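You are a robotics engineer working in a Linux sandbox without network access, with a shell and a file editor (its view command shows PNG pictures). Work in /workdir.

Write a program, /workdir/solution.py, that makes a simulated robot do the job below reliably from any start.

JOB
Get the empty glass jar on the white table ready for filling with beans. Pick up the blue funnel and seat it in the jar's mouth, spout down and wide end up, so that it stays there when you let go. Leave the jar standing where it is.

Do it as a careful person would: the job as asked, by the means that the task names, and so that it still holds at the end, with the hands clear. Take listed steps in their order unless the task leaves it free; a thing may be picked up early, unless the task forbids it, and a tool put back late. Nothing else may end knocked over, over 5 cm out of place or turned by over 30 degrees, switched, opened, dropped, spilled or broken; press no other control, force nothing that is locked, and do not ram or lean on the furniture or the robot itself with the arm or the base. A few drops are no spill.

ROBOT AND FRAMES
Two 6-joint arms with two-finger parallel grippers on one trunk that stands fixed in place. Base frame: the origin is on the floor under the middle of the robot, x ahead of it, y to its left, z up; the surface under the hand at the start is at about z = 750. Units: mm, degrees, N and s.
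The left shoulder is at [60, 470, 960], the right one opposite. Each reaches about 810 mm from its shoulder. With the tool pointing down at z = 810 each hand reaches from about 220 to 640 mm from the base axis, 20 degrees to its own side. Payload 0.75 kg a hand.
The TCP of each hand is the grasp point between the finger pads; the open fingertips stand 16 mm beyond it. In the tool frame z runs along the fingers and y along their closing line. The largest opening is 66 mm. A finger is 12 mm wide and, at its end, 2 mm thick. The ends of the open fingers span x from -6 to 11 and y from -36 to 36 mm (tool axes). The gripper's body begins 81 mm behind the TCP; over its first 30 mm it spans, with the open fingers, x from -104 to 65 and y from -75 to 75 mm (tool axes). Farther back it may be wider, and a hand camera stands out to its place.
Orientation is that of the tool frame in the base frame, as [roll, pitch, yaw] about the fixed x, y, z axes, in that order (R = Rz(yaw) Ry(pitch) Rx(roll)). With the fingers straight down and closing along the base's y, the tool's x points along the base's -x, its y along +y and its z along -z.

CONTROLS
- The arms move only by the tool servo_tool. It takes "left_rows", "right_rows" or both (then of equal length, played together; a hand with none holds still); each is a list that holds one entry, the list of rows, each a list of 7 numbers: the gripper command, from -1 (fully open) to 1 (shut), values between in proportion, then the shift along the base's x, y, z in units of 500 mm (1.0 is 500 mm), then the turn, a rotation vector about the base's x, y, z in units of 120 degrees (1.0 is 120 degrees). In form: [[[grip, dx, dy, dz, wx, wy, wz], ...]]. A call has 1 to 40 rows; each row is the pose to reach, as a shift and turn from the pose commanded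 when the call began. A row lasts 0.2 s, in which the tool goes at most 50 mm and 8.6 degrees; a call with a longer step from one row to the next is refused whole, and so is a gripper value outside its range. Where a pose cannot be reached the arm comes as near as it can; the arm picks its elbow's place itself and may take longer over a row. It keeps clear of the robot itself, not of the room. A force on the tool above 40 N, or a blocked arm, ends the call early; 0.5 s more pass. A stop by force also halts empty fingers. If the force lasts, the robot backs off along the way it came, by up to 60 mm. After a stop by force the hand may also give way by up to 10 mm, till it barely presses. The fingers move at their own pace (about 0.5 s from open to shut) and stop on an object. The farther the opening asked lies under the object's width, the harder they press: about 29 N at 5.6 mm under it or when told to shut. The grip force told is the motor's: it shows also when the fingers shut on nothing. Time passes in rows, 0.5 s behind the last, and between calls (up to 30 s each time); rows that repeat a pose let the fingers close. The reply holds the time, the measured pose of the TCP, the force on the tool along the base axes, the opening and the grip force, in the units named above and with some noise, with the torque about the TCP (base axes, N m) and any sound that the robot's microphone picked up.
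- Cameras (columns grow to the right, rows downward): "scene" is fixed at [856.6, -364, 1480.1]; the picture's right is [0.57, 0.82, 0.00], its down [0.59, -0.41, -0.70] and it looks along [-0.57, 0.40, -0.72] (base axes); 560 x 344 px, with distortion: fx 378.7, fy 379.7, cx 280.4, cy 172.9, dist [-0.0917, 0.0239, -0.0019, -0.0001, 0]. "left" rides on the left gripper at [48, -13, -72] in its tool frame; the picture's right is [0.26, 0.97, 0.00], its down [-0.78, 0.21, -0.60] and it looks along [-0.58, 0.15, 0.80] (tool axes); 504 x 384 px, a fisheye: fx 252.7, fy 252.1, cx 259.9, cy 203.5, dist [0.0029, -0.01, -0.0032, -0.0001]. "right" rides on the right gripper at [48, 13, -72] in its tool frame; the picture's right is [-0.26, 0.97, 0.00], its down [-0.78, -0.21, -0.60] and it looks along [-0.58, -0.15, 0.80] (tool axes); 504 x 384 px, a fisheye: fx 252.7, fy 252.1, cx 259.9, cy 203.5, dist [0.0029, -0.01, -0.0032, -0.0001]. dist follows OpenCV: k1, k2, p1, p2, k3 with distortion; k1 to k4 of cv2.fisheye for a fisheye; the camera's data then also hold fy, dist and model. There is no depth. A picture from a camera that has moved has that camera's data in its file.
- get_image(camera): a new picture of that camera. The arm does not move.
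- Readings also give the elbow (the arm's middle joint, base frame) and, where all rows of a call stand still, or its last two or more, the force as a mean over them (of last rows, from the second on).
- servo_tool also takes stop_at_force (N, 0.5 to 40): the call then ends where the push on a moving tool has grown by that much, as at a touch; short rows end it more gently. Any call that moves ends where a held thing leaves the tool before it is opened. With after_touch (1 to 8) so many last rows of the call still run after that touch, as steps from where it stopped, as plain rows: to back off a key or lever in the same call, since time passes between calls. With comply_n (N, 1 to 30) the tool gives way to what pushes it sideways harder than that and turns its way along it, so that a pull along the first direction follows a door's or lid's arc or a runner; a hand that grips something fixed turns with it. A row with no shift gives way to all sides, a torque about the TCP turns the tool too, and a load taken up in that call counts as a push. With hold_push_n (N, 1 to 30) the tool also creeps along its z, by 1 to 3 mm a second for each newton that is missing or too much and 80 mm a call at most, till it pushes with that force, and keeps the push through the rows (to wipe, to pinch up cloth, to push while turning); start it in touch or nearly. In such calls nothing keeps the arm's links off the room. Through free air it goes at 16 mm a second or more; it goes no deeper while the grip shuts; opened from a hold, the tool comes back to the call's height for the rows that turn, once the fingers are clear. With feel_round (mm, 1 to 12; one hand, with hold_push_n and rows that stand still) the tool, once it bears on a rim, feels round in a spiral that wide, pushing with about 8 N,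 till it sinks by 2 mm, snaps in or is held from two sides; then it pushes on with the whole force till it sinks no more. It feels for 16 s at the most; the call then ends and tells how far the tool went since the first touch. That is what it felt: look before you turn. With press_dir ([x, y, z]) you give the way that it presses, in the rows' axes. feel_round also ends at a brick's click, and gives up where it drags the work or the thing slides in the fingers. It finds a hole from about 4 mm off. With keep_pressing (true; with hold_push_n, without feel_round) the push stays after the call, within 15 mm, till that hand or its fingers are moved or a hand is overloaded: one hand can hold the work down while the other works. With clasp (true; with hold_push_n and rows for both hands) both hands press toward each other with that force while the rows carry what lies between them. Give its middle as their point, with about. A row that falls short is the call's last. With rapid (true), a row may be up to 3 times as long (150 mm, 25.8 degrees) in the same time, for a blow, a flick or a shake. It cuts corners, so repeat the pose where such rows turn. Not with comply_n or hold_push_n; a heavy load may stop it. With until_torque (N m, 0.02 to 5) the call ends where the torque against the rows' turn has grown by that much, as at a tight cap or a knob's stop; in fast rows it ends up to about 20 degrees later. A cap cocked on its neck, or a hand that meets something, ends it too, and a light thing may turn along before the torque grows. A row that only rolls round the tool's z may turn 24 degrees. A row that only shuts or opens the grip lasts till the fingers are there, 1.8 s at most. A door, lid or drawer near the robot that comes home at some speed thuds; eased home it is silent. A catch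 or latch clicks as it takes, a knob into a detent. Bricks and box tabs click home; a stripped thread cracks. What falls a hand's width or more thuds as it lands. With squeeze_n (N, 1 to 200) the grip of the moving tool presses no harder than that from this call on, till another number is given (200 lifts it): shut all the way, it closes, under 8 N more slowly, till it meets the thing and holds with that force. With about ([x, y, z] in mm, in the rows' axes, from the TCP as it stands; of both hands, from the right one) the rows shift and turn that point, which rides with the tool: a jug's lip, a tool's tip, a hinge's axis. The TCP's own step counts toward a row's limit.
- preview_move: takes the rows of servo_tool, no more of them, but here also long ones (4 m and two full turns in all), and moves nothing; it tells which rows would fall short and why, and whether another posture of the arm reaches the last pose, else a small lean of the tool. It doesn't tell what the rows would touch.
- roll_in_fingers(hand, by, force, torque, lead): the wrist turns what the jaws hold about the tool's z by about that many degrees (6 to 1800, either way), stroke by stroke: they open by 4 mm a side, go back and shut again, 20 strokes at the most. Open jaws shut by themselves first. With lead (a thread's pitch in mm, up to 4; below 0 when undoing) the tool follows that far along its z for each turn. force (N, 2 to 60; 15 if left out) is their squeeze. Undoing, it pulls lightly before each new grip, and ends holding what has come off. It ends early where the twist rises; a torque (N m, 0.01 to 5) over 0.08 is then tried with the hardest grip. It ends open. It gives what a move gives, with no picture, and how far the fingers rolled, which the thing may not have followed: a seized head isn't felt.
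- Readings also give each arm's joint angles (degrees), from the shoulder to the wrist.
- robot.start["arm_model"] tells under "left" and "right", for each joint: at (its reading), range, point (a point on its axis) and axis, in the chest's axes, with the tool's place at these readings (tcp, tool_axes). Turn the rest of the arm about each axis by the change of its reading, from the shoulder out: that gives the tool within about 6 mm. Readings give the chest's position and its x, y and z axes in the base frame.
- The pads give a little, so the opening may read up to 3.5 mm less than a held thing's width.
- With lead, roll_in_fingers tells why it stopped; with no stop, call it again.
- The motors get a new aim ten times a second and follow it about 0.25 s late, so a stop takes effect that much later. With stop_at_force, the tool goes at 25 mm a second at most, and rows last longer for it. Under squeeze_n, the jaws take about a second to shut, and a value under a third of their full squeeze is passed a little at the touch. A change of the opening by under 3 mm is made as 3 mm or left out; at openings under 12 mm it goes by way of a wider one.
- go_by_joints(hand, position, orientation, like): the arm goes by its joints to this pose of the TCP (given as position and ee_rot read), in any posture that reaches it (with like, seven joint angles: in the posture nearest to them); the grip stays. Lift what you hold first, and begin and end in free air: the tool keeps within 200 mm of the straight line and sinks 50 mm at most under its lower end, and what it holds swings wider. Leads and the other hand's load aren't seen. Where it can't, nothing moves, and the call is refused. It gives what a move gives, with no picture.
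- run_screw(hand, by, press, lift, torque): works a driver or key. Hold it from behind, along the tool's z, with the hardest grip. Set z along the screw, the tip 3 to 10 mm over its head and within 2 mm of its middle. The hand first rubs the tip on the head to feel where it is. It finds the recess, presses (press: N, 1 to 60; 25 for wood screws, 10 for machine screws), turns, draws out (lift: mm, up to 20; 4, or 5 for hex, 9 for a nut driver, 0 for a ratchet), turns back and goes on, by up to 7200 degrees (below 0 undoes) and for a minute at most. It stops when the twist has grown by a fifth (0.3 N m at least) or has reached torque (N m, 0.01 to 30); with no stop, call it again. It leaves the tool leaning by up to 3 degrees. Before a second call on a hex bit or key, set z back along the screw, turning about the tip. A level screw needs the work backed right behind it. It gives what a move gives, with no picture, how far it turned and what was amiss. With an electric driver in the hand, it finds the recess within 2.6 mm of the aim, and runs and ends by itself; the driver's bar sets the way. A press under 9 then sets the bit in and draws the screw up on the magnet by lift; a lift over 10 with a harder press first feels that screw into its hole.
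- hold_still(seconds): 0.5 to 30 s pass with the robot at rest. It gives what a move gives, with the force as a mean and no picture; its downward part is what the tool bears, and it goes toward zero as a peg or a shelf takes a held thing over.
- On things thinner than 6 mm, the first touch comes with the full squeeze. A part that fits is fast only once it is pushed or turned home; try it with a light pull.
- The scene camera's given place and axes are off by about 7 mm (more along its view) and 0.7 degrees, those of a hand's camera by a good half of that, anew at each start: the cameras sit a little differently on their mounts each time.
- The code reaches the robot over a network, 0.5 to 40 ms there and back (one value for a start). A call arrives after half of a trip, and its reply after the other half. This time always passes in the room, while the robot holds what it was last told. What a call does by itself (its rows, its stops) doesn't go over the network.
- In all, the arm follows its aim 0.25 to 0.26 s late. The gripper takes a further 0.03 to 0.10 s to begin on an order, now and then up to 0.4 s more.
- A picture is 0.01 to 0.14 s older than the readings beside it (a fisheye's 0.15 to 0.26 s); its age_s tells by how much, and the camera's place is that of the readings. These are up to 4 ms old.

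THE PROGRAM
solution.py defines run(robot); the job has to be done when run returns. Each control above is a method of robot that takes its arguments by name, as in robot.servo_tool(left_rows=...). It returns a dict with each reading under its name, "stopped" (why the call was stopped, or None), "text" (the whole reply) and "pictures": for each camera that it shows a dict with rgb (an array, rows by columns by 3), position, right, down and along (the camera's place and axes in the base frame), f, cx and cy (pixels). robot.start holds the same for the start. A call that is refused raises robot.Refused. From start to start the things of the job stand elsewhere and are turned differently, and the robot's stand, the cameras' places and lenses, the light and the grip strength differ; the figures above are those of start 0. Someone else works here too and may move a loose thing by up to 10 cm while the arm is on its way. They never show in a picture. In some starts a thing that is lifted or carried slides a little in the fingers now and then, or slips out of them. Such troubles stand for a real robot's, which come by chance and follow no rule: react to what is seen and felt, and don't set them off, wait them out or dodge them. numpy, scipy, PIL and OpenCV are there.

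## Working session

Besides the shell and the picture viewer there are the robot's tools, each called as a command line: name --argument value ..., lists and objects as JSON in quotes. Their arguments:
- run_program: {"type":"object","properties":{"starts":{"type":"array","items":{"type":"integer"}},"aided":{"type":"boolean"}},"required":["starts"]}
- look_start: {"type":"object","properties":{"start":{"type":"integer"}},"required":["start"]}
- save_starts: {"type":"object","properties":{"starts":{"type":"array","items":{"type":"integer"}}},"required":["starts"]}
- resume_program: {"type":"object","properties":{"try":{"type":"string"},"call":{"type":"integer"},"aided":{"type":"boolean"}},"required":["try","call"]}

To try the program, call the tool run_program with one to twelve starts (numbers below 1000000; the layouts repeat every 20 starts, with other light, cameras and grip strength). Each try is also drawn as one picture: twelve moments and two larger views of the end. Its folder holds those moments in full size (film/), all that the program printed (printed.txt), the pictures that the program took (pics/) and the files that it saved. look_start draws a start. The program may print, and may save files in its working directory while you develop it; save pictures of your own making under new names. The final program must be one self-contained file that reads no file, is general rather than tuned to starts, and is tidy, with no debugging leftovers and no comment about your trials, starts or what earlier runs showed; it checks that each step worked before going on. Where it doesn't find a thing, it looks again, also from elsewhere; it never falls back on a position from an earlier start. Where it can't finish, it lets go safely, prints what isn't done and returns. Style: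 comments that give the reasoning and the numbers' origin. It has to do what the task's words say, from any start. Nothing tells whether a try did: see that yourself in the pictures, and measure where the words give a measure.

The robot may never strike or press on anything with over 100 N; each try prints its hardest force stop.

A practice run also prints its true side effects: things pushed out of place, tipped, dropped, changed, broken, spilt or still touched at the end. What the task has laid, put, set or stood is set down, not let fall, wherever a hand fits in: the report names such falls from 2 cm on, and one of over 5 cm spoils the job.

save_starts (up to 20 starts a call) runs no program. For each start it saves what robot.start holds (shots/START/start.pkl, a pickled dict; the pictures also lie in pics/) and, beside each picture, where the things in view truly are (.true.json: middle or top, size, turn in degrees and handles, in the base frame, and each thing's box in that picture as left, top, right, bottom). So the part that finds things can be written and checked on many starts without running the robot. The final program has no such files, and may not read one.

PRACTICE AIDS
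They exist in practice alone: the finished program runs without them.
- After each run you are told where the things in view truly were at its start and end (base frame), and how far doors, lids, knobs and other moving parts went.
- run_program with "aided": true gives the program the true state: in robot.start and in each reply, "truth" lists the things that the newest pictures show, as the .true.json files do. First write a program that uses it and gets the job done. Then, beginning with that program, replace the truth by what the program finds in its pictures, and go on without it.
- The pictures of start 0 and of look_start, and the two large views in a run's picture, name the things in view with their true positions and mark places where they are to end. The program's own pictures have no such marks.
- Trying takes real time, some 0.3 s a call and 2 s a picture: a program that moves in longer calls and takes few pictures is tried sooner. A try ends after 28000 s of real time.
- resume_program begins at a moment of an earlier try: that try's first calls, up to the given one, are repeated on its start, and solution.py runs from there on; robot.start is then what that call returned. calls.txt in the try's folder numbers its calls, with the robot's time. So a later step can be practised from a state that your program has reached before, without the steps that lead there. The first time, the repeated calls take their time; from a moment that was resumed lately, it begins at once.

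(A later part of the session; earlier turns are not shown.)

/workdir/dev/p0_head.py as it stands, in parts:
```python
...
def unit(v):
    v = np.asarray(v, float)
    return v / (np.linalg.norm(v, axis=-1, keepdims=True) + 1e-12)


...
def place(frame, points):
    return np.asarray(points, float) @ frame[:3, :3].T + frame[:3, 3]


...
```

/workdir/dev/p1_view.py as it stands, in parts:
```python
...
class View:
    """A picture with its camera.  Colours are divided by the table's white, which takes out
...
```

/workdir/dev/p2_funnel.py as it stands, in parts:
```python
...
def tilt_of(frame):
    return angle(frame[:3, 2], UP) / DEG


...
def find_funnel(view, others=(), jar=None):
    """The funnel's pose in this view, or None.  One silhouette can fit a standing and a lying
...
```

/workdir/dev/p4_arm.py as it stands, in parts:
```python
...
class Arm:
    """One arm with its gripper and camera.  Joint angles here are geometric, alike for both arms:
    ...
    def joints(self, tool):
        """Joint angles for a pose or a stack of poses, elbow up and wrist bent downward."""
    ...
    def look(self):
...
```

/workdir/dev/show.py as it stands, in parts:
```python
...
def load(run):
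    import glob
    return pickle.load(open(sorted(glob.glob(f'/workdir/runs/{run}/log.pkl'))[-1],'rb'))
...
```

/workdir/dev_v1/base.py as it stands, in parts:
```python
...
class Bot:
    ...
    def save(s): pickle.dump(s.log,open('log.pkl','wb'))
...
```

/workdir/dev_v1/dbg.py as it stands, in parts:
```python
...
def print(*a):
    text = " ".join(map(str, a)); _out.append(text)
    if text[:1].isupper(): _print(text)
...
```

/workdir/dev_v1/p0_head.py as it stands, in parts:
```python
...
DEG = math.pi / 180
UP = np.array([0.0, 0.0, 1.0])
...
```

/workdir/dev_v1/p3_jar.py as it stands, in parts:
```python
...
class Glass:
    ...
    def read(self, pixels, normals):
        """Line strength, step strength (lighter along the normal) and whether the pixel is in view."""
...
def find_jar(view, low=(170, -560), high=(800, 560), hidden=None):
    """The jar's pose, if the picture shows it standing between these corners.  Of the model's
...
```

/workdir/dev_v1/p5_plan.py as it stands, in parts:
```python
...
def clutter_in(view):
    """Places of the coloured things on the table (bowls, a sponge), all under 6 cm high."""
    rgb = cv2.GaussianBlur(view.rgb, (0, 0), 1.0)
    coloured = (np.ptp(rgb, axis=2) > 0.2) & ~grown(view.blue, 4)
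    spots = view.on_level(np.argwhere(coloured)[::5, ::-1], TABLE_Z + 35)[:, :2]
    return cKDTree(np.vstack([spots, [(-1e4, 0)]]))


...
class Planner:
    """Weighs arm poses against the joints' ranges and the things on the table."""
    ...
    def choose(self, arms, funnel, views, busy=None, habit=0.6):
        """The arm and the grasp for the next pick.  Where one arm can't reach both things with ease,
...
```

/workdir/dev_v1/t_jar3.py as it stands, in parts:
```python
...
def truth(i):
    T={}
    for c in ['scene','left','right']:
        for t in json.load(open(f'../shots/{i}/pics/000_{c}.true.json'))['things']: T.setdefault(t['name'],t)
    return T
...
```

```bash
cd /workdir/dev; cat p5_plan.py dbg.py x_drop.py
```

```text
# ------------------------------------------------------------------------------------ planning
# The funnel is wider than the fingers open, so they pinch its wall, one inside and one outside.

WALL_SLOPE = 10 * DEG       # the band under the rim tapers by this much
GRIP_DEPTH = 14.0           # the band is 24 mm deep, then the cone would meet the inner finger
APPROACH_OPENING = 36.0     # leaves 17 mm on either side of the wall
FIRST_LOOK = 110.0          # from here the whole funnel shows, even 3 cm off its expected place
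HOVER = 70.0                # over the seat; the spout then clears the jar's mouth by 28 mm
PLINTH_X, PLINTH_Z = 170.0, 835.0       # front and top of the plate that the arms stand on
YAWS = np.array([pose(turn(UP * yaw * DEG), 0) for yaw in range(0, 360, 10)])


def wall_grasp(bearing, lean, side):
    """The tool in the funnel's frame, pinching the wall at this bearing and leaning along the
    wall; a positive lean lowers the camera.  side tells which finger is outside."""
    outward = np.array([math.cos(bearing), math.sin(bearing), 0])
    down = -UP * math.cos(WALL_SLOPE) - outward * math.sin(WALL_SLOPE)
    y = side * (outward * math.cos(WALL_SLOPE) - UP * math.sin(WALL_SLOPE))
    z = turn(-y * lean) @ down
    middle = outward * (FUNNEL_RADIUS - 0.7) + down * GRIP_DEPTH / 2
    return pose(np.column_stack([np.cross(y, z), y, z]),
                middle - z * (FINGER_TIP - GRIP_DEPTH / 2 / math.cos(lean)))


def wall_grasps():
    """All grasps with their costs.  The tabs cover 32 degrees to either side of the x axis, and
    a finger 20 more.  The camera sees the funnel and the jar best with a slight positive lean."""
    grasps, costs = [], []
    for half, offset, lean, side in itertools.product((90, 270), range(-35, 36, 10), range(-55, 46, 10), (-1, 1)):
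        grasps.append(wall_grasp((half + offset) * DEG, lean * DEG, side))
        costs.append(0.2 * (offset / 35) ** 2 + ((lean - 15) / (25 if lean > 15 else 55)) ** 2)
    return np.array(grasps), np.array(costs)


GRASPS, GRASP_COSTS = wall_grasps()


def stood_off(funnel, grasp, distance):
    """The tool drawn back from a grasp (or from a stack of them), half-way between the
    directions of the wall and of the fingers; both lie in the wall's plane."""
    along = grasp[..., :3, 2]
    closing = grasp[..., :3, 1]
    wall = unit(UP - closing * closing[..., 2:])
    tool = np.array(grasp)
    tool[..., :3, 3] += distance * unit(wall - along)
    return funnel @ tool


def lifted(tools, height):
    tools = np.array(tools)
    tools[..., 2, 3] += height
    return tools


def clutter_in(view):
    """Places of the coloured things on the table (bowls, a sponge), all under 6 cm high."""
    rgb = cv2.GaussianBlur(view.rgb, (0, 0), 1.0)
    coloured = (np.ptp(rgb, axis=2) > 0.2) & ~grown(view.blue, 4)
    spots = view.on_level(np.argwhere(coloured)[::5, ::-1], TABLE_Z + 35)[:, :2]
    return cKDTree(np.vstack([spots, [(-1e4, 0)]]))


def bare_table(view, spots):
    """For each spot, whether the picture shows nothing but the table's white for 6 cm around."""
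    grey = cv2.GaussianBlur(view.rgb, (0, 0), 0.8)
    plain = (grey.min(2) > 0.6) & (np.ptp(grey, axis=2) < 0.1)
    pixels = view.project(spots[:, None] + np.vstack([ring(r, 0, 16) for r in (12, 28, 44, 60)]))
    return (view.shows(pixels) & (sample(plain * 1.0, pixels) > 0.5)).all(1)


class Planner:
    """Weighs arm poses against the joints' ranges and the things on the table."""

    def __init__(self, jar, clutter):
        self.jar, self.clutter = jar, clutter

    def cost(self, arm, tools):
        points = HAND_POINTS @ np.swapaxes(tools[..., :3, :3], -1, -2) + tools[..., None, :3, 3]
        x, z = points[..., 0], points[..., 2]
        to_jar = np.maximum(np.linalg.norm(points[..., :2] - self.jar[:2, 3], axis=-1) - JAR_RADIUS,
                            z - TABLE_Z - JAR_HEIGHT)
        room = np.min([z - TABLE_Z, to_jar, np.maximum(x - PLINTH_X, z - PLINTH_Z)], 0).min(-1)
        low = z < TABLE_Z + 70
        near = np.full(z.shape, np.inf)
        near[low] = self.clutter.query(points[low][:, :2])[0]
        return (arm.strain(tools) + np.where(room < 6, np.inf, (np.maximum(40 - room, 0) / 30) ** 2)
                + 2 * np.clip(1 - near.min(-1) / 35, 0, 1))

    def picking(self, arm, funnel, grasps=GRASPS):
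        """Cost of each grasp: looking, coming near, gripping and lifting."""
        return np.max([self.cost(arm, stood_off(funnel, grasps, distance)) for distance in (FIRST_LOOK, 45, 0)]
                      + [self.cost(arm, lifted(funnel @ grasps, CARRY_Z - TABLE_Z))], 0)

    def setting(self, arm, target, grasps=GRASPS):
        """Cost of bringing the funnel down to the target, for each of YAWS and each grasp."""
        tools = (target @ YAWS)[:, None] @ grasps
        height = max(HOVER, CARRY_Z + FUNNEL_HEIGHT - target[2, 3])
        return np.maximum(self.cost(arm, tools), arm.strain(lifted(tools, height)))

    def seat(self):
        return pose(np.eye(3), [*self.jar[:2, 3], SEAT_Z])

    def relay_spots(self, views):
        """Free spots for a funnel standing on its spout, those in easy reach of both arms first."""
        spots = np.array(list(itertools.product(range(280, 560, 20), range(-300, 301, 20), [TABLE_Z])), float)
        free = (np.any([bare_table(view, spots) for view in views], 0)
                & (np.linalg.norm(spots[:, :2] - self.jar[:2, 3], axis=1) > 170)
                & (self.clutter.query(spots[:, :2])[0] > 110))
        spots = spots[free]
        # Well in from the table's edge, so that it stays on the table should it tip over.
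        order = np.argsort(np.hypot(spots[:, 0] - 390, spots[:, 1]) + np.abs(spots[:, 1]))
        return [pose(np.eye(3), spot + UP * FUNNEL_HEIGHT) for spot in spots[order]]

    def choose(self, arms, funnel, views, busy=None, habit=0.6):
        """The arm and the grasp for the next pick.  Where one arm can't reach both things with ease,
        it pays to stand the funnel between the arms first; then the spot for that comes third."""
        seating = {arm: GRASP_COSTS + self.setting(arm, self.seat()).min(0) for arm in arms}
        options = []
        for arm in arms:
            # A slight liking for the hand's present pose keeps the choice from flipping between equals.
            unlike = np.linalg.norm(funnel[:3, :3] @ GRASPS[:, :3, :3] - arm.tool[:3, :3], axis=(1, 2))
            picking = self.picking(arm, funnel) + habit * (np.minimum(unlike, 1) if arm is busy else 1)
            options.append((picking + seating[arm], arm, None))
            for spot in self.relay_spots(views)[:1]:
                if tilt_of(funnel) < 20 and np.linalg.norm(gap(funnel, spot)[0]) < 60:
                    continue
                onward = min((self.picking(other, spot) + seating[other]).min() for other in arms)
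                options.append((picking + GRASP_COSTS + self.setting(arm, spot).min(0) + onward + 1.0, arm, spot))
        costs, arm, spot = min(options, key=lambda option: option[0].min())
        print("  options", [(o[1].side, o[2] is not None, round(float(o[0].min()), 2)) for o in options])  # DEBUG
        if not np.isfinite(costs.min()):
            raise Trouble("no grasp of the funnel is within reach")
        return arm, GRASPS[np.argmin(costs)], spot



import pickle, traceback
LOG = []
np.set_printoptions(precision=1, suppress=True, linewidth=170)
def note(text, funnel=None, jar=None, at=-1):
    out = f"[{len(LOG) + at}] {text}"
    if funnel is not None:
        LOG[at]["funnel"] = funnel
        out += f" | F {funnel[:3, 3]} ax {funnel[:2, 2] / DEG} tilt {tilt_of(funnel):.0f} yaw {math.atan2(funnel[1, 0], funnel[0, 0]) / DEG:.0f}"
    if jar is not None:
        LOG[at]["jar"] = jar
        out += f" | J {jar[:3, 3]} ax {jar[:2, 2] / DEG}"
    print(out)
_print, _out = print, []
def print(*a):
    text = " ".join(map(str, a)); _out.append(text)
    if text[:1].isupper(): _print(text)
_run = run
def run(robot):
    try:
        _run(robot)
    finally:
        pickle.dump(LOG, open("log.pkl", "wb")); open("debug.txt", "w").write("\n".join(_out) + "\n")

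_seat, DROPS = Job.seat, [5]
def seat(self, arm, view):
    if DROPS[0] == 0:
        return _seat(self, arm, view)
    DROPS[0] -= 1
    rng = np.random.default_rng(int(self.planner.jar[0, 3] * 100) + DROPS[0])
    spot = self.planner.relay_spots(self.views)[rng.integers(40)]
    target, cost = self.easiest(arm, spot)
    if np.isfinite(cost):
        arm.travel(target @ np.linalg.inv(arm.held))
    start = arm.tool; d = np.r_[unit(rng.normal(size=2)) * rng.uniform(0, 20), 0, rng.normal(size=3) * 2]
    arm.held = None; arm.grip = 0.8
    try: arm.play([arm.joints(nudged(start, d * k)) for k in (1, 2, 3)])
    except Trouble as t: print("Stop", t)
    self.robot.hold_still(seconds=2)
    for c in ("scene", arm.side):
        T = [t for t in self.robot.get_image(camera=c)["truth"] if t["name"] == "funnel"]
        if T: print("Dropped from", spot[:2, 3], "to", T[0]["centre"], "tilt", T[0].get("tilt"), "yaw", T[0].get("yaw")); break
    return False
Job.seat = seat
ATTEMPTS = 16
```

```bash
cd /workdir/dev; cat p6_job.py
```

```text
# ------------------------------------------------------------------------------------ the job

# What leaving the expected pose costs in a fit, per mm and per degree (see fit_funnel).
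NEAR_TRUST = [0.25, 0.25, 0.25, 0.8, 0.8, 0.5]
HELD_TRUST = [0.3, 0.3, 0.3, 0.4, 0.4, 0.4]
JAR_TRUST = [0.5, 0.5, 0.7, 4, 4, 2]
LOOKOUTS = [("left", 120), ("right", -120), ("left", 400), ("right", -400)]     # (hand, y)
ATTEMPTS = 12


def apart(a, b):
    """Distance (mm) and angle (degrees) between two poses."""
    shift, spin = gap(a, b)
    return np.linalg.norm(shift), np.linalg.norm(spin) / DEG


def seating_error(funnel, jar):
    """Tilt (degrees), sideways offset and height (mm) of the funnel against its seat in the jar."""
    in_jar = np.linalg.inv(jar) @ funnel
    waist = place(in_jar, [0, 0, -SEAT_HEIGHT])
    return tilt_of(in_jar), np.linalg.norm(waist[:2]), waist[2]


class Job:
    def __init__(self, robot):
        self.robot = robot
        readings = dict(robot.start)
        self.arms = {side: Arm(robot, side, readings) for side in ("left", "right")}
        self.planner = Planner(None, None)
        self.views = []

    # ---- finding things

    def scene(self):
        picture = self.robot.get_image(camera="scene")["pictures"]["scene"]
        LOG.append(dict(cam="scene", pic=picture))  # DEBUG
        return View(picture)

    def lookouts(self):
        """Fresh views of the table: as the arms stand, then with both out of the fixed camera's
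        way, then from a hand held over each part of the table."""
        yield [self.scene()] + [arm.look() for arm in self.arms.values()]
        for arm in self.arms.values():
            arm.park()
        yield [self.scene()] + [arm.look() for arm in self.arms.values()]
        for side, y in LOOKOUTS:
            self.go(self.arms[side], pose(turn([0, math.pi, 0]), [290, y, 1040]))
            yield [self.arms[side].look(), self.scene()]

    def survey(self):
        """Find the jar, the things to keep clear of, and the funnel, whose pose it gives."""
        for views in self.lookouts():
            jar = next((jar for jar in map(find_jar, views) if jar is not None), self.planner.jar)
            self.planner, self.views = Planner(jar, clutter_in(views[0])), views
            for view in views if jar is not None else ():
                funnel = find_funnel(view, [other for other in views if other is not view], jar)
                if funnel is not None:
                    note("survey", funnel, jar)  # DEBUG
                    return funnel
        raise Trouble(f"no camera shows the {'jar' if jar is None else 'funnel'}")

    def go(self, arm, goal):
        for other in self.arms.values():
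            if other is not arm:
                other.park()
        arm.travel(goal)
        arm.move(goal, within=6)

    # ---- picking up

    def pick(self, funnel):
        """Pick the funnel up.  Gives the arm, and the spot to stand it on if it is to change hands."""
        arm = None
        for _ in range(4):
            busy = arm
            arm, grasp, spot = self.planner.choose(self.arms.values(), funnel, self.views, busy)
            post = stood_off(funnel, grasp, FIRST_LOOK)
            if arm is busy and np.less(apart(arm.tool, post), (60, 30)).all():
                break
            self.go(arm, post)
            # The fixed camera is some centimetres off, and the funnel may have been moved meanwhile.
            funnel = find_funnel(arm.look(), [self.scene()], self.planner.jar)
            if funnel is None:
                raise Trouble("the funnel is not where it was seen")
            note("first look", funnel, None, -2)  # DEBUG
        else:
            raise Trouble("the funnel is somewhere else at each look")
        arm.set_fingers(APPROACH_OPENING)
        try:
            for distance, near in ((80, 12), (42, 4), (0, 3)):
                funnel = self.close_in(arm, funnel, grasp, distance, near)
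            arm.set_fingers(0)
            arm.held = np.linalg.inv(arm.tool) @ funnel
            self.check_hold(arm, arm.look())
        except Trouble:
            self.let_go(arm, stood_off(funnel, grasp, FIRST_LOOK))
            raise
        arm.move(arm.raised(arm.tool), pace=15, within=10)
        return arm, spot

    def close_in(self, arm, funnel, grasp, distance, near):
        """Go to this distance from the grasp, correcting by the hand's camera till it is that near."""
        for _ in range(3):
            goal = stood_off(funnel, grasp, distance)
            if not np.isfinite(arm.strain(goal, spare=0.3)):
                raise Trouble("the grasp has turned out to be out of reach")
            arm.move(goal, pace=12, within=near * 0.7)
            seen, match = track_funnel(arm.look(), funnel, NEAR_TRUST)
            note(f"close in {distance} match {match:.2f} moved {np.round(apart(seen, funnel), 1)}", seen)  # DEBUG
            if match < 0.45 or np.greater(apart(seen, funnel), (20, 15)).any():
                raise Trouble("the funnel is not where it was a moment ago")
            funnel = seen
            if np.less(apart(arm.tool, stood_off(funnel, grasp, distance)), (near, 6)).all():
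                break
        return funnel

    def check_hold(self, arm, view):
        """Measure how the funnel sits in the fingers.  Where it slides, it turns about their closing line."""
        best, frame = 0.0, None
        for twist in (0, 12, -12, 25, -25, 40, -40):
            pivot = pose(turn([0, twist * DEG, 0]), UP * 9) @ pose(np.eye(3), -UP * 9)
            seen, match = track_funnel(view, arm.tool @ pivot @ arm.held, HELD_TRUST)
            if match > best + 0.1:
                best, frame = match, seen
            if best > 0.65:
                break
        if frame is not None:  # DEBUG
            note(f"hold match {best:.2f} w {arm.opening} slid {np.round(gap(arm.held, np.linalg.inv(arm.tool) @ frame)[0], 1)} {np.round(gap(arm.held, np.linalg.inv(arm.tool) @ frame)[1] / DEG, 1)}", frame)  # DEBUG
        if best < 0.4 or arm.opening < 0.6:
            arm.held = None
            raise Trouble("the funnel is not in the fingers")
        arm.held = np.linalg.inv(arm.tool) @ frame

    def let_go(self, arm, way_out):
        arm.held = None
        arm.set_fingers(APPROACH_OPENING)
        arm.move(way_out, pace=15, within=8)

    # ---- setting down

    def easiest(self, arm, target):
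        """The turn of the held funnel about its axis that suits the arm best, and the cost."""
        costs = self.planner.setting(arm, target, np.linalg.inv(arm.held)[None])[:, 0]
        turned = np.linalg.norm((target @ YAWS)[:, :3, :3] - (arm.tool @ arm.held)[:3, :3], axis=(1, 2))
        best = np.argmin(costs + 0.1 * turned)
        return target @ YAWS[best], costs[best]

    def viewpoint(self, arm, view, hover):
        """A pose near the hover from which the hand's camera sees the jar past the held funnel."""
        hidden = grown(view.blue | view.dark, 12) * 1.0
        points = place(pose(np.eye(3), [*self.planner.jar[:2, 3], TABLE_Z + JAR_HEIGHT]), JAR_POINTS)
        points = np.vstack([points + shift for shift in ring(20, 0, 4)])    # it may stand a little off

        def merit(shift):
            tool = shifted(hover, shift)
            pixels = view.project(place(arm.tool @ np.linalg.inv(tool), points))
            shown = np.mean(view.shows(pixels) & (sample(hidden, pixels) < 0.5))
            return shown - np.linalg.norm(shift) / 500 - 0.2 * arm.strain(tool)

        return shifted(hover, max(np.vstack([ring(r, 0, 16) for r in (5, 35, 65, 95)]), key=merit))

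    def sight_jar(self, arm, view):
        """Carry the funnel to beside the jar and measure the jar with the hand's own camera."""
        for _ in range(3):
            seat, cost = self.easiest(arm, self.planner.seat())
            if not np.isfinite(cost):
                raise Trouble("the jar is out of this arm's reach")
            self.go(arm, self.viewpoint(arm, view, shifted(seat, UP * HOVER) @ np.linalg.inv(arm.held)))
            view = arm.look()
            self.check_hold(arm, view)
            jar = find_jar(view, seat[:2, 3] - 60, seat[:2, 3] + 60, self.in_the_way(arm, view))
            if jar is not None:
                note("sight jar", None, jar)  # DEBUG
                return jar, seat
            # It may have been moved: look farther around, and with the fixed camera.
            jar = find_jar(view, seat[:2, 3] - 150, seat[:2, 3] + 150, self.in_the_way(arm, view))
            jar = find_jar(self.scene()) if jar is None else jar
            if jar is None:
                arm.park()
                jar = find_jar(self.scene())
                view = arm.look()
            if jar is not None:
                self.planner.jar = jar
        raise Trouble("the hand's camera does not show the jar")

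    @staticmethod
    def in_the_way(arm, view):
        return grown(silhouette(view, FUNNEL_SOLIDS, arm.tool @ arm.held), 4)

    def seat(self, arm, view):
        """Lower the funnel into the jar's mouth and let go.  True if it then sits there well."""
        jar, seat = self.sight_jar(arm, view)
        self.planner.jar = jar
        for height, near in ((HOVER, 8), (30, 4), (10, 3), (1.5, 2.5)):
            for _ in range(3):
                lean = swing(UP, jar[:3, 2])
                goal = pose(lean @ seat[:3, :3], place(jar, UP * (SEAT_HEIGHT + height))) @ np.linalg.inv(arm.held)
                # The hand's reading is askew by as much as the jar seems to lean, and so the jar seems
                # to drift as the hand moves.
                shift = gap(arm.tool, goal)[0]
                drift = lean.T @ shift - shift
                arm.move(shifted(goal, drift), pace=12, within=near * 0.7)
                view = arm.look()
                self.check_hold(arm, view)
                expected = shifted(jar, drift)
                jar, found, seen = track_jar(view, expected, JAR_TRUST, self.in_the_way(arm, view))
                tilt, offset, above = seating_error(arm.tool @ arm.held, jar)
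                note(f"jar h {height} found {found:.2f} seen {seen:.2f} moved {np.round(gap(expected, jar)[0], 1)} error {tilt:.1f} {offset:.1f} {above:.1f}", None, jar)  # DEBUG
                if seen > 0.1 and found < 0.2:
                    raise Trouble("the jar is not where it was a moment ago")
                if tilt < 3 and offset < near and abs(above - height) < near + 1:
                    break
        funnel, grasp = arm.tool @ arm.held, np.linalg.inv(arm.held)
        self.let_go(arm, stood_off(funnel, grasp, 60))
        funnel, match = track_funnel(arm.look(), funnel, HELD_TRUST)
        tilt, offset, above = seating_error(funnel, jar)
        note(f"seated match {match:.2f} error {tilt:.1f} {offset:.1f} {above:.1f}", funnel)  # DEBUG
        return match > 0.5 and tilt < 9 and offset < 12 and abs(above) < 10

    def stand(self, arm, spot):
        """Stand the funnel on its spout."""
        target, cost = self.easiest(arm, spot)
        if not np.isfinite(cost):
            raise Trouble("the free spot is out of this arm's reach")
        self.go(arm, shifted(target, UP * 40) @ np.linalg.inv(arm.held))
        self.check_hold(arm, arm.look())
        arm.move(shifted(target, UP * 18) @ np.linalg.inv(arm.held), pace=10, within=3)
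        self.check_hold(arm, arm.look())
        free, aim = arm.held, arm.tool
        for _ in range(14):
            aim = shifted(aim, -UP * 3)
            arm.play([arm.joints(aim)])
            self.check_hold(arm, arm.look())
            rise = (place(arm.tool @ arm.held, -UP * FUNNEL_HEIGHT) - place(arm.tool @ free, -UP * FUNNEL_HEIGHT))
            print("   stand: spout z", place(arm.tool @ free, -UP * FUNNEL_HEIGHT)[2].round(1), "rise", rise, "behind", (arm.tool[2, 3] - aim[2, 3]).round(1))  # DEBUG
            if rise[2] > 1.2 or arm.tool[2, 3] - aim[2, 3] > 5:
                break
        self.let_go(arm, stood_off(arm.tool @ arm.held, np.linalg.inv(arm.held), FIRST_LOOK))

    # ---- the whole

    def attempt(self):
        """Go on from how things stand.  True once the funnel sits in the jar."""
        arm, spot = next((arm for arm in self.arms.values() if arm.held is not None), None), None
        if arm is None:
            for hand in self.arms.values():
                if hand.grip > -1:
                    hand.move(hand.raised(hand.tool), within=10)
                    hand.set_fingers(FULL_OPENING)
            arm, spot = self.pick(self.survey())
        else:
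            arm.move(arm.raised(arm.tool), pace=15, within=10)
        view = arm.look()
        self.check_hold(arm, view)
        if spot is None and np.isfinite(self.easiest(arm, self.planner.seat())[1]):
            return self.seat(arm, view)
        self.stand(arm, self.planner.relay_spots(self.views)[0] if spot is None else spot)
        return False


def run(robot):
    job = Job(robot)
    for _ in range(ATTEMPTS):
        try:
            if job.attempt():
                for arm in job.arms.values():
                    arm.park()
                print("The funnel sits in the jar's mouth.")
                return
        except (Trouble, robot.Refused) as trouble:
            print(f"Looking again: {trouble}")
    print("Not done: the funnel does not sit in the jar.")
```

```bash
cd /workdir/dev; cat t_plan.py t_cov.py t_find.py t_fun3.py show.py; ls /workdir /workdir/shots | head -80; ls /workdir/runs 2>/dev/null
```

```text
exec(open('t_jar3.py').read().split("if __name__=='__main__':")[0]); exec(open('p5_plan.py').read())
class Rb: pass
for i in range(20):
    d=pickle.load(open(f'../shots/{i}/start.pkl','rb')); T=truth(i); rb=Rb(); rb.start=d
    arms=[Arm(rb,s,dict(d)) for s in('left','right')]
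    t=time.time(); V=[View(d['pictures'][c]) for c in('scene','left','right')]
    import io,contextlib
    with contextlib.redirect_stdout(io.StringIO()): J=find_jar(V[0]); F=find_funnel(V[0],V[1:],J)
    P=Planner(J,clutter_in(V[0])); a,G,spot=P.choose(arms,F,V)
    w=unit(UP-G[:3,1]*G[2,1]); lean=math.atan2(-G[:3,0]@w,-G[:3,2]@w)/DEG
    print(i,T['funnel']['tilt'],round(tilt_of(F)),a.side,'lean',round(lean),a.joints(F@G)/DEG,None if spot is None else spot[:2,3],round(time.time()-t,1))
exec(open('t_jar3.py').read().split("if __name__=='__main__':")[0]); exec(open('p5_plan.py').read())
import io,contextlib
class Rb: pass
rng=np.random.default_rng(0); res=[]
for i in range(20):
    d=pickle.load(open(f'../shots/{i}/start.pkl','rb')); T=truth(i); rb=Rb(); rb.start=d
    arms=[Arm(rb,s,dict(d)) for s in('left','right')]
    V=[View(d['pictures'][c]) for c in('scene','left','right')]
    J=pose(np.eye(3),[*T['glass jar']['centre'][:2],862]); P=Planner(J,clutter_in(V[0]))
    for k in range(8):
        while True:
            p=np.array(T['funnel']['centre'][:2])+rng.uniform(-110,110,2)
            if p[0]>250 and np.linalg.norm(p-J[:2,3])>115: break
        ax=turn(UP*rng.uniform(0,6.3))@turn([0,LYING_TILT,0])@turn(UP*rng.uniform(0,6.3))
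        F=pose(ax,[*p,750-(FUNNEL_POINTS@ax[2]).min()])
        if F[2,3]>803: continue
        b=io.StringIO()
        with contextlib.redirect_stdout(b):
            try: a,G,spot=P.choose(arms,F,V)
            except Trouble: a=None
        o=eval(b.getvalue().split('options')[1].replace('inf','99')); c=min(x[2] for x in o)
        res.append(c)
        if c>4.2: print(i,p,'to jar',np.linalg.norm(p-J[:2,3]).round(),'mouth',round(math.atan2(ax[1,2],ax[0,2])/DEG),'tab up',round(abs(ax[2,0]),2),o)
print(len(res),np.percentile(res,[25,50,75,90]),np.mean(np.array(res)>90))
import sys,time; args=sys.argv[1:]; sys.argv=['x']
exec(open('show.py').read().split("if __name__")[0])
ims=[]
for a in args:
    run,_,idx=a.partition(':'); L=load(run)
    for i in eval(f'[{idx}]'):
        e=dict(L[i]); v=getview(e); t=time.time(); F=find_funnel(v); e['funnel']=F; e['jar']=None
        print(run,i,None if F is None else (F[:3,3],F[:3,2]/DEG,round(tilt_of(F))),round(time.time()-t,1)); ims.append(draw(e,f'{run[-7:]} {i}'))
sheet(ims,'/workdir/v/z.png',4,0.75)
exec(open('t_jar3.py').read().split("if __name__=='__main__':")[0])
for i in list(range(0,40,2))+[5,9,15,29]:
    d=pickle.load(open(f'../shots/{i}/start.pkl','rb')); T=truth(i)['funnel']
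    out=f"{i} {T['tilt']}"
    for c in ('scene','left'):
        t=time.time(); r=find_funnel(View(d['pictures'][c])); best={}
        for m,k,f in r: best.setdefault(k,m)
        if r:
            f=r[0][2]; out+=f" | {c} {place(f,[-5,0,-36])-T['centre']} yaw {(math.atan2(f[1,0],f[0,0])/DEG-T['yaw']+180)%360-180:.0f} tilt {tilt_of(f):.0f} "+' '.join(f'{k[-4:]} {m:.2f}' for k,m in best.items())+f' {time.time()-t:.0f}s'
        else: out+=f' | {c} none'
    print(out)
import sys,pickle
for f in ('p0_head','p1_view','p2_funnel','p3_jar','p4_arm'):
    try: exec(open(f'/workdir/dev/{f}.py').read())
    except FileNotFoundError: pass
np.set_printoptions(precision=1,suppress=True,linewidth=170)
def getview(e):
    v=View(e['pic'])
    if 'tool' in e: v.origin=place(e['tool'],e['mount']); v.covered=grown(v.dark,1)&silhouette(v,finger_solids(e['opening'],FINGER_BOUNDS),e['tool'])
    return v
def draw(e,label=''):
    v=getview(e); im=np.clip(v.rgb[:,:,::-1]*190,0,255).astype(np.uint8).copy()
    if e.get('funnel') is not None:
        m=silhouette(v,FUNNEL_SOLIDS,e['funnel']).astype(np.uint8)
        cv2.drawContours(im,cv2.findContours(m,cv2.RETR_EXTERNAL,cv2.CHAIN_APPROX_NONE)[0],-1,(0,0,255),1)
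    if e.get('jar') is not None:
        for u in v.project(place(e['jar'],JAR_POINTS))[::2]: cv2.circle(im,tuple(np.round(u).astype(int)),0,(0,200,0),-1)
    cv2.putText(im,label,(5,22),0,0.7,(0,0,255),2)
    return cv2.resize(im,(504,384)) if im.shape[:2]!=(384,504) else im
def sheet(ims,out,cols=3,scale=1.0):
    ims=ims+[np.zeros_like(ims[0])]*(-len(ims)%cols)
    im=np.vstack([np.hstack(ims[r:r+cols]) for r in range(0,len(ims),cols)])
    cv2.imwrite(out,cv2.resize(im,None,fx=scale,fy=scale,interpolation=cv2.INTER_AREA))
def load(run):
    import glob
    return pickle.load(open(sorted(glob.glob(f'/workdir/runs/{run}/log.pkl'))[-1],'rb'))
if __name__=='__main__':
    ims=[]
    for a in sys.argv[1:]:
        run,_,idx=a.partition(':'); L=load(run)
        for i in (eval(f'[{idx}]') if idx else range(len(L))): ims.append(draw(L[i],f'{run[-7:]} {i} {L[i]["cam"]}'))
    sheet(ims,'/workdir/v/z.png',4 if len(ims)>6 else 3,0.75 if len(ims)>6 else 0.9)
/workdir:
dev
dev_v1
pics
runs
shots
solution.py
start0
v

/workdir/shots:
0
1
10
11
12
13
14
15
16
17
18
19
2
20
21
22
23
24
25
26
27
28
29
3
30
31
32
33
34
35
36
37
38
39
4
5
6
7
8
9
002_start0
003_start0
003_start2
004_start0
004_start1
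006_start0
006_start1
007_start10
007_start18
007_start2
007_start3
007_start4
007_start5
007_start6
007_start7
007_start8
007_start9
008_start11
008_start12
008_start13
008_start14
008_start15
```

```bash
cd /workdir/dev; cat t_jar3.py; cat t_prof.py; cat t_held.py; nproc; cat ../shots/0/*scene.true.json | head -60; ls ../shots/0
```

```text
import sys,json,time; sys.argv=['x']
exec(open('show.py').read().split("if __name__")[0])
def truth(i):
    T={}
    for c in ['scene','left','right']:
        for t in json.load(open(f'../shots/{i}/pics/000_{c}.true.json'))['things']: T.setdefault(t['name'],t)
    return T
if __name__=='__main__':
  for i in range(40):
    d=pickle.load(open(f'../shots/{i}/start.pkl','rb')); J=np.array([*truth(i)['glass jar']['centre'][:2],862])
    out=f'{i}'
    for c in ('scene','right'):
        t=time.time(); r=find_jar(View(d['pictures'][c]),[180,-520],[760,520])
        ok=[x for x in r if np.linalg.norm(x[0][:3,3]-J)<45]; bad=[x for x in r if np.linalg.norm(x[0][:3,3]-J)>70]
        out+=f' | {c} '+(f'{ok[0][0][:3,3]-J} {ok[0][1]:.2f} {ok[0][2]:.2f}' if ok else 'none')+(f' false {bad[0][1]:.2f} {bad[0][2]:.2f}' if bad else '')+f' {time.time()-t:.1f}s'
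    print(out)
import sys,time,io,contextlib; sys.argv=['x']
exec(open('show.py').read().split("if __name__")[0])
D=[]
for run,idx in (('008_start11',(23,28,40)),('008_start14',(149,151,163)),('008_start13',(-2,)),('007_start8',(3,10,12)),('007_start9',(3,10))):
    L=load(run)
    for i in idx:
        v=getview(L[i])
        with contextlib.redirect_stdout(io.StringIO()): F=find_funnel(v)
        F,m=track_funnel(v,F,[.02]*6)
        b=min(blue_blobs(v),key=lambda b:np.linalg.norm(b[2]-v.project(F[:3,3])))
        D.append((funnel_outline(v,b[0]|silhouette(v,TAB_HOLES,F),F[:3,3]),F,v.pixel_size(F[:3,3])))
def solids(P): return [np.vstack([ring(*a,48),ring(*b,48)]) for a,b in zip(P,P[1:])]+FUNNEL_SOLIDS[3:]
for P0 in ([(43.5,0),(38.6,-23.7),(14.4,-50.7),(11.2,-72)],[(43.5,0),(41.5,-5),(39.5,-21),(36,-28),(17,-47),(13.5,-55),(11.2,-72)]):
    n=len(P0)*2-2
    def res(x):
        S=solids([P0[0]]+list(np.array(P0[1:])+x[:n].reshape(-1,2)))
        return np.concatenate([o.misses(S,nudged(F,x[n+6*k:n+6*k+6])) for k,(o,F,p) in enumerate(D)]+[x[:n]*.2,x[n:]*.1])
    r0=res(np.zeros(n+6*len(D))); r=least_squares(res,np.zeros(n+6*len(D)),loss='cauchy',max_nfev=12)
    print((np.array(P0[1:])+r.x[:n].reshape(-1,2)).round(1).tolist(),np.mean(np.exp(-r0**2/2)),np.mean(np.exp(-r.fun**2/2)))
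import sys,time; args=sys.argv[1:]; sys.argv=['x']
exec(open('show.py').read().split("if __name__")[0])
HELD_TRUST = [0.3, 0.3, 0.3, 0.4, 0.4, 0.4]
for a in args:
    run,_,idx=a.partition(':'); L=load(run); H=None
    for i in eval(f'[{idx}]'):
        e=L[i]; v=getview(e)
        if H is None: H=H0=np.linalg.inv(e['tool'])@e['funnel']
        t=time.time(); F,m=track_funnel(v,e['tool']@H,HELD_TRUST); H=np.linalg.inv(e['tool'])@F
        b=bore_outline(v,F); s,r=gap(H0,H)
        print(i,round(m,2),s,r/DEG,None if b is None else (len(b.points),[np.median(x[x>=b.misses(BORE,F,np.max)]).round(2) for x in [b.misses([k],F) for k in BORE]],np.std(b.misses(BORE,F,np.max)).round(2)),round(time.time()-t,2))
    print()
2
pics
start.pklcat: '../shots/0/*scene.true.json': No such file or directory
```

```bash
cd /workdir/dev; sed -i 's/^FUNNEL_PROFILE = .*/FUNNEL_PROFILE = [(43.5, 0.0), (38.8, -26.2), (15.7, -51.2), (11.7, -72.0)]     # (radius, z)/' p2_funnel.py
cat > t_all.py <<'E'
exec(open('t_jar3.py').read().split("if __name__=='__main__':")[0]); exec(open('p5_plan.py').read())
import io,contextlib
class Rb:
    def get_image(s,camera): return dict(pictures={camera:s.start['pictures'][camera]})
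LOG=[]
for i in range(int(sys.argv_[1]) if hasattr(sys,'argv_') else 0,40):
    d=pickle.load(open(f'../shots/{i}/start.pkl','rb')); T=truth(i); rb=Rb(); rb.start=d
    arms=[Arm(rb,s,dict(d)) for s in('left','right')]
    t=time.time(); b=io.StringIO()
    with contextlib.redirect_stdout(b):
        V=[View(d['pictures']['scene'])]+[a.look() for a in arms]
        J=find_jar(V[0]); F=find_funnel(V[0],V[1:],J)
        if J is not None and F is not None:
            P=Planner(J,clutter_in(V[0])); a,G,spot=P.choose(arms,F,V)
    if J is None or F is None: print(i,'none',J is None,F is None); continue
    w=unit(UP-G[:3,1]*G[2,1]); lean=math.atan2(-G[:3,0]@w,-G[:3,2]@w)/DEG
    print(i,T['funnel']['tilt'],round(tilt_of(F)),'err',(place(F,[-5,0,-36])-T['funnel']['centre']).round(),a.side,'lean',round(lean),(a.joints(F@G)/DEG).round(),None if spot is None else spot[:2,3],[ (x.mount.round(1).tolist(),int(x.mount_proof)) for x in arms],round(time.time()-t,1))
E
time python t_all.py
```

```text
0 0 1 err [-17.  -2.  -7.] left lean 15 [-34.  50.  70.  -9.  43. -12.] [380.   0.] [([44.3, -10.7, -68.7], 251), ([48.0, 9.7, -74.3], 266)] 5.2
1 0 1 err [-20. -10.  -5.] right lean 5 [ 69.  53.  63. -13.  59.   9.] None [([52.9, -15.0, -76.1], 250), ([47.5, 13.0, -70.3], 248)] 4.6
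2 0 3 err [-11.  13.   2.] left lean 15 [-12.  51.  65. -10.  51.  -0.] [360.   0.] [([47.5, -15.9, -74.7], 266), ([50.8, 11.0, -76.2], 263)] 4.8
3 0 3 err [-11.   3.  -2.] right lean 25 [63. 57. 58. -8. 42. 42.] None [([41.8, -11.7, -64.0], 243), ([41.9, 10.1, -69.8], 263)] 4.2
4 0 4 err [-1.  2. -6.] left lean 15 [-58.  34.  98.  19.  52. -69.] None [([44.8, -7.4, -74.5], 206), ([44.8, 15.2, -65.2], 232)] 5.3
5 0 1 err [ 2. -4. -7.] left lean 5 [-22.  42.  84. -15.  55.  35.] None [([43.9, -12.8, -70.4], 207), ([44.7, 16.5, -68.9], 203)] 5.6
6 0 2 err [  2. -11.  -6.] left lean 25 [-39.  58.  57.  -8.  41.  40.] [400.   0.] [([50.2, -15.1, -77.9], 271), ([44.5, 13.5, -75.4], 252)] 5.0
7 0 1 err [-10.   0.  -5.] left lean 15 [-37.  50.  69.  -3.  43.  46.] [380.   0.] [([42.9, -12.3, -69.7], 256), ([46.7, 17.0, -75.2], 265)] 5.3
8 0 3 err [  4. -16.  -3.] left lean 15 [-54.  31. 104.  29.  43. -68.] None [([47.5, -8.5, -73.5], 196), ([47.6, 15.2, -76.4], 276)] 5.3
9 0 1 err [-16. -17.  -9.] right lean 15 [ 54.  53.  64. -21.  61. 123.] None [([47.9, -15.0, -69.5], 209), ([52.4, 15.8, -71.5], 203)] 5.1
10 0 0 err [ 9.  5. -7.] right lean 5 [ 66.  36.  95. -13.  43.  -3.] None [([48.5, -10.1, -68.6], 236), ([43.9, 14.6, -68.3], 214)] 5.0
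11 0 1 err [-23. -15.  -4.] right lean 15 [ 53.  54.  61.   8.  50. -62.] None [([48.5, -13.7, -73.1], 256), ([45.9, 12.3, -69.1], 251)] 4.7
12 0 3 err [-8. 13.  6.] left lean 5 [-25.  45.  74.  -7.  55. -18.] None [([45.3, -12.6, -66.9], 156), ([50.6, 14.8, -76.5], 258)] 4.1
13 0 1 err [ 2. -1. -5.] left lean 15 [-12.  36.  95. -22.  38. 102.] None [([43.0, -10.5, -70.3], 230), ([45.1, 14.5, -71.5], 265)] 4.3
14 0 1 err [-8.  5. -6.] left lean 15 [-52.  46.  77.  15.  41.  -9.] [380.   0.] [([43.6, -16.1, -71.2], 263), ([41.6, 12.4, -74.9], 279)] 4.5
15 0 3 err [-18.   4.  -6.] right lean 5 [60. 52. 66. 14. 58.  2.] None [([44.2, -13.2, -69.9], 255), ([44.5, 11.4, -71.0], 213)] 4.1
16 0 1 err [-15.   5.  -7.] left lean 5 [-46.  40.  87.   5.  43.  47.] [380.   0.] [([46.4, -14.9, -73.2], 265), ([49.9, 15.5, -68.8], 238)] 5.8
17 0 0 err [-10.   1.  -5.] right lean 25 [ 73.  57.  60. -26.  46.  81.] None [([45.0, -15.7, -68.3], 217), ([48.2, 7.6, -65.4], 208)] 4.5
18 61 57 err [ 7. 11.  0.] left lean 35 [-44.  51.  85. -71.  67.  76.] None [([43.7, -17.3, -70.7], 257), ([46.6, 12.1, -69.8], 208)] 4.2
19 0 1 err [ -7. -12.  -4.] right lean 5 [ 57.  32. 100.  -5.  37. -47.] None [([42.4, -10.7, -73.1], 211), ([43.1, 8.2, -66.2], 220)] 4.4
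20 0 2 err [ 7. 26.  3.] left lean 15 [-32.  49.  69.  -1.  45. -25.] [400.   0.] [([39.6, -7.4, -64.4], 237), ([46.2, 13.5, -71.8], 209)] 5.3
21 0 1 err [-6.  7. -6.] right lean 5 [ 67.  52.  65. -10.  56. -17.] None [([41.3, -9.5, -68.0], 236), ([45.3, 12.4, -65.8], 189)] 4.4
22 0 1 err [-15. -10.  -5.] left lean 15 [-14.  51.  68. -12.  47.  -2.] [380.   0.] [([42.1, -11.8, -66.6], 206), ([44.4, 11.0, -72.7], 267)] 4.7
23 0 0 err [ 5.  0. -4.] right lean 25 [ 64.  57.  59. -17.  41.  58.] None [([47.0, -12.3, -65.2], 229), ([40.9, 15.9, -71.9], 265)] 4.5
24 0 2 err [ 1.  4. -7.] left lean 5 [-57.  35.  97.  15.  54. -56.] None [([52.2, -12.6, -77.6], 208), ([45.5, 15.8, -68.9], 242)] 5.2
25 0 2 err [-3.  7. -8.] left lean 5 [-43.  33. 100.  17.  41.  -5.] None [([49.0, -14.0, -76.0], 202), ([44.6, 15.5, -67.2], 246)] 4.7
26 0 0 err [-15.   8.  -9.] left lean 15 [-39.  55.  61.  -4.  46.  45.] [360.   0.] [([49.5, -12.0, -75.7], 239), ([45.1, 14.5, -73.5], 264)] 4.5
27 0 1 err [ 1. -4. -8.] left lean 15 [-37.  52.  67.  -4.  43.  47.] [400.   0.] [([40.3, -13.7, -64.7], 248), ([45.9, 7.5, -73.9], 264)] 4.4
28 0 2 err [-16. -11.  -7.] left lean 15 [-57.  30. 107.  29.  43. -71.] None [([44.0, -7.9, -67.4], 201), ([46.0, 12.0, -68.8], 237)] 4.8
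29 0 1 err [-28.  -8.  -7.] right lean 15 [ 55.  53.  63. -19.  62. 124.] None [([38.2, -10.6, -60.0], 228), ([47.9, 13.1, -70.3], 252)] 4.8
30 0 1 err [12.  4.  0.] right lean 5 [ 65.  34.  96. -13.  43.  -4.] None [([40.1, -9.8, -61.3], 218), ([43.8, 13.7, -66.6], 235)] 5.0
31 0 0 err [-5.  2. -4.] right lean 15 [ 52.  58.  53.   9.  52. -64.] None [([44.9, -15.1, -74.3], 275), ([49.8, 17.8, -68.6], 177)] 4.9
32 0 1 err [26.  0. -2.] left lean 5 [-24.  50.  68. -10.  54. -16.] None [([45.7, -16.5, -74.5], 264), ([45.0, 12.7, -66.6], 237)] 4.8
33 0 2 err [ 9.  5. -2.] left lean 15 [-12.  36.  94. -22.  37.  91.] None [([50.9, -13.0, -69.6], 233), ([43.2, 13.2, -66.6], 251)] 4.9
34 0 1 err [-7.  2. -9.] left lean 15 [-53.  47.  76.  15.  42.  -9.] [400.   0.] [([41.3, -11.8, -69.3], 257), ([50.9, 13.7, -75.5], 198)] 4.6
35 0 1 err [ 6. 16. -7.] right lean 5 [64. 47. 74.  3. 46. 53.] None [([46.8, -13.9, -73.8], 262), ([49.9, 12.8, -74.0], 231)] 5.5
36 0 4 err [-11.  -5.  -2.] left lean 5 [-44.  40.  86.  -1.  42.  52.] [380.   0.] [([47.9, -14.8, -68.0], 239), ([46.7, 17.3, -71.8], 263)] 5.0
37 0 1 err [11. -5. -2.] right lean 25 [ 71.  57.  59. -26.  47.  80.] None [([49.7, -13.7, -74.5], 255), ([45.3, 14.3, -67.5], 243)] 4.1
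38 61 61 err [8. 5. 8.] left lean 15 [-43.  57.  72. -59.  81.  77.] [380.   0.] [([42.3, -7.4, -67.6], 219), ([42.9, 12.4, -70.2], 210)] 3.7
39 0 1 err [-3.  3. -6.] right lean 5 [ 58.  34.  98.  -6.  37. -46.] None [([48.6, -14.1, -76.3], 221), ([46.5, 12.9, -72.0], 0)] 4.2
real	3m10.424s
user	3m1.986s
sys	0m11.267s
```

```bash
cd /workdir/dev; cat > t_mount.py <<'E'
import sys,pickle,io,contextlib
D=sys.argv[1]
for f in ('p0_head','p1_view','p2_funnel','p3_jar','p4_arm'): exec(open(f'/workdir/{D}/{f}.py').read())
class Rb:
    def get_image(s,camera): return dict(pictures={camera:s.start['pictures'][camera]})
LOG=[]; out=[]
for i in range(40):
    d=pickle.load(open(f'../shots/{i}/start.pkl','rb')); rb=Rb(); rb.start=d
    for s in('left','right'):
        a=Arm(rb,s,dict(d)); m0=a.mount
        with contextlib.redirect_stdout(io.StringIO()): a.look()
        out.append(np.r_[a.mount-m0,a.mount_proof])
np.save(f'/tmp/mount_{D}.npy',out)
E
python t_mount.py dev & python t_mount.py dev_v1; wait
python -c "
import numpy as np
np.set_printoptions(precision=1,suppress=True,linewidth=170)
a,b=np.load('/tmp/mount_dev.npy'),np.load('/tmp/mount_dev_v1.npy')
print(a.mean(0),a.std(0)); print(b.mean(0),b.std(0)); print((a-b).mean(0),(a-b).std(0))
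for i in np.argsort(-np.linalg.norm((a-b)[:,:3],axis=1))[:12]: print(i//2,i%2,a[i],b[i])
print(np.corrcoef(a.T)); print(np.corrcoef(b.T))
"; diff ../dev_v1/p1_view.py p1_view.py; diff ../dev_v1/p4_arm.py p4_arm.py
```

```text
[ -2.6   0.5   1.3 233.5] [ 3.5  2.6  4.  36.8]
[ -2.5   0.4   1.2 222.6] [ 3.5  2.6  3.9 57.7]
[-0.1  0.1  0.1 10.9] [ 0.7  0.7  0.8 36.1]
28 0 [ -4.   4.   5. 201.] [0. 0. 0. 0.]
4 0 [ -4.1   5.   -2.3 206. ] [0. 0. 0. 0.]
12 0 [ -2.4   0.7   5.1 156. ] [0. 0. 0. 0.]
25 0 [  1.3  -0.8  -3.8 202. ] [  1.5  -0.8  -4.2 177. ]
38 1 [ -5.7   1.1   1.7 210. ] [ -5.8   1.1   1.5 198. ]
9 1 [  5.6   2.5   0.1 203. ] [  5.7   2.5   0.2 197. ]
11 1 [ -2.    0.6   2.5 251. ] [ -2.    0.6   2.5 233. ]
19 1 [ -6.6  -4.8   5.9 220. ] [ -6.6  -4.8   6.  198. ]
35 1 [  2.1  -0.9  -2.1 231. ] [  2.1  -0.9  -2.1 220. ]
39 0 [  1.1  -1.1  -4.  221. ] [  1.2  -1.1  -4.  199. ]
31 1 [  0.4   5.4   3.1 177. ] [  0.4   5.3   3.1 170. ]
17 1 [ -0.6  -3.7   6.4 208. ] [ -0.6  -3.7   6.5 199. ]
[[ 1.  -0.2 -0.6 -0.1]
 [-0.2  1.   0.2 -0.2]
 [-0.6  0.2  1.  -0.2]
 [-0.1 -0.2 -0.2  1. ]]
[[ 1.  -0.2 -0.6 -0.2]
 [-0.2  1.   0.2 -0.1]
 [-0.6  0.2  1.  -0.1]
 [-0.2 -0.1 -0.1  1. ]]
27a28
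>         self.covered = np.zeros_like(self.dark)     # where the camera's own fingers may be
61,65c62,66
<     def outline(self, mask, channel, gap_width=0, contours=cv2.RETR_EXTERNAL):
<         """Sub-pixel points of a dark region's outer edge, where it stands against a light ground.
<         Where something dark borders on it, the edge may not be its own.  Edges that face the region
<         again within gap_width pixels belong to holes and highlights, and are left out too."""
<         image = cv2.GaussianBlur(self.rgb[..., channel], (0, 0), 0.6)
---
>     def outline(self, mask, gap_width=0, contours=cv2.RETR_EXTERNAL):
>         """Sub-pixel points of a region's edge, where the colour is half-way to that of the ground.
>         Where a finger borders on it, the edge is not its own.  Edges that face the region again
>         within gap_width pixels belong to holes and highlights, and are left out too."""
>         image = cv2.GaussianBlur(self.rgb, (0, 0), 0.6)
73,75c74,79
<             across = sample(image, points[:, None] + steps[:, None] * outward[:, None])
<             inner, outer = across[:, :3].mean(1), across[:, -3:].mean(1)
<             half_way = steps[0] + 0.25 * ((across < (inner + outer)[:, None] / 2).sum(1) - 0.5)
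---
>             probes = points[:, None] + steps[:, None] * outward[:, None]
>             across = np.stack([sample(image[..., i], probes) for i in range(3)], -1)
>             inner = across[:, :3].mean(1, keepdims=True)
>             step = across[:, -3:].mean(1, keepdims=True) - inner
>             contrast = np.linalg.norm(step, axis=-1)
>             half_way = steps[0] + 0.25 * ((((across - inner) * unit(step)).sum(-1) < contrast / 2).sum(1) - 0.5)
77c81,82
<             clear = (outer > 0.55) & (outer - inner > 0.15) & (sample(mask * 1.0, beyond).sum(1) < 1)
---
>             clear = ((contrast[:, 0] > 0.15) & self.shows(probes[:, -1])
>                      & (sample(self.covered * 1.0, probes[:, -1]) == 0) & (sample(mask * 1.0, beyond).sum(1) < 1))
108c113
<         return self.scale * rays[:, :2] / np.maximum(rays[:, 2:], 0.2 * np.abs(rays).max(1)[:, None])
---
>         return self.scale * rays[..., :2] / np.maximum(rays[..., 2:], 0.2 * np.abs(rays).max(-1)[..., None])
8a9
> FINGER_BOUNDS = [(18, -7, 9, -3, 4), (-10, -25, 16, -3, 28), (-45, -40, 28, -3, 50), (-70, -70, 0, -3, 50)]
30,31c31,32
< def finger_solids(opening):
<     return [np.array([(x, side * (opening / 2 + y), z) for z, x0, x1, y0, y1 in FINGER_SECTIONS
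---
> def finger_solids(opening, sections=FINGER_SECTIONS):
>     return [np.array([(x, side * (opening / 2 + y), z) for z, x0, x1, y0, y1 in sections
92,93c93,94
<         last = np.array([[-120, -85, 20, -150, 14, -166], [120, 77, 155, 150, 120, 166]])
<         easy = np.array([[-90, -40, 45, -60, 40, -120], [90, 65, 130, 60, 100, 120]])
---
>         last = np.array([[-120, -85, 30, -150, 14, -166], [120, 77, 155, 150, 120, 166]])
>         easy = np.array([[-90, -40, 55, -60, 40, -120], [90, 65, 130, 60, 100, 120]])
168a170
>         view.covered = grown(view.dark, 1) & silhouette(view, finger_solids(self.opening, FINGER_BOUNDS), self.tool)
180c182
<         edge = view.outline(cv2.GaussianBlur(view.rgb[..., 2], (0, 0), 0.6) < 0.4, 2)
---
>         edge = view.outline(cv2.GaussianBlur(view.rgb[..., 2], (0, 0), 0.6) < 0.4)
```

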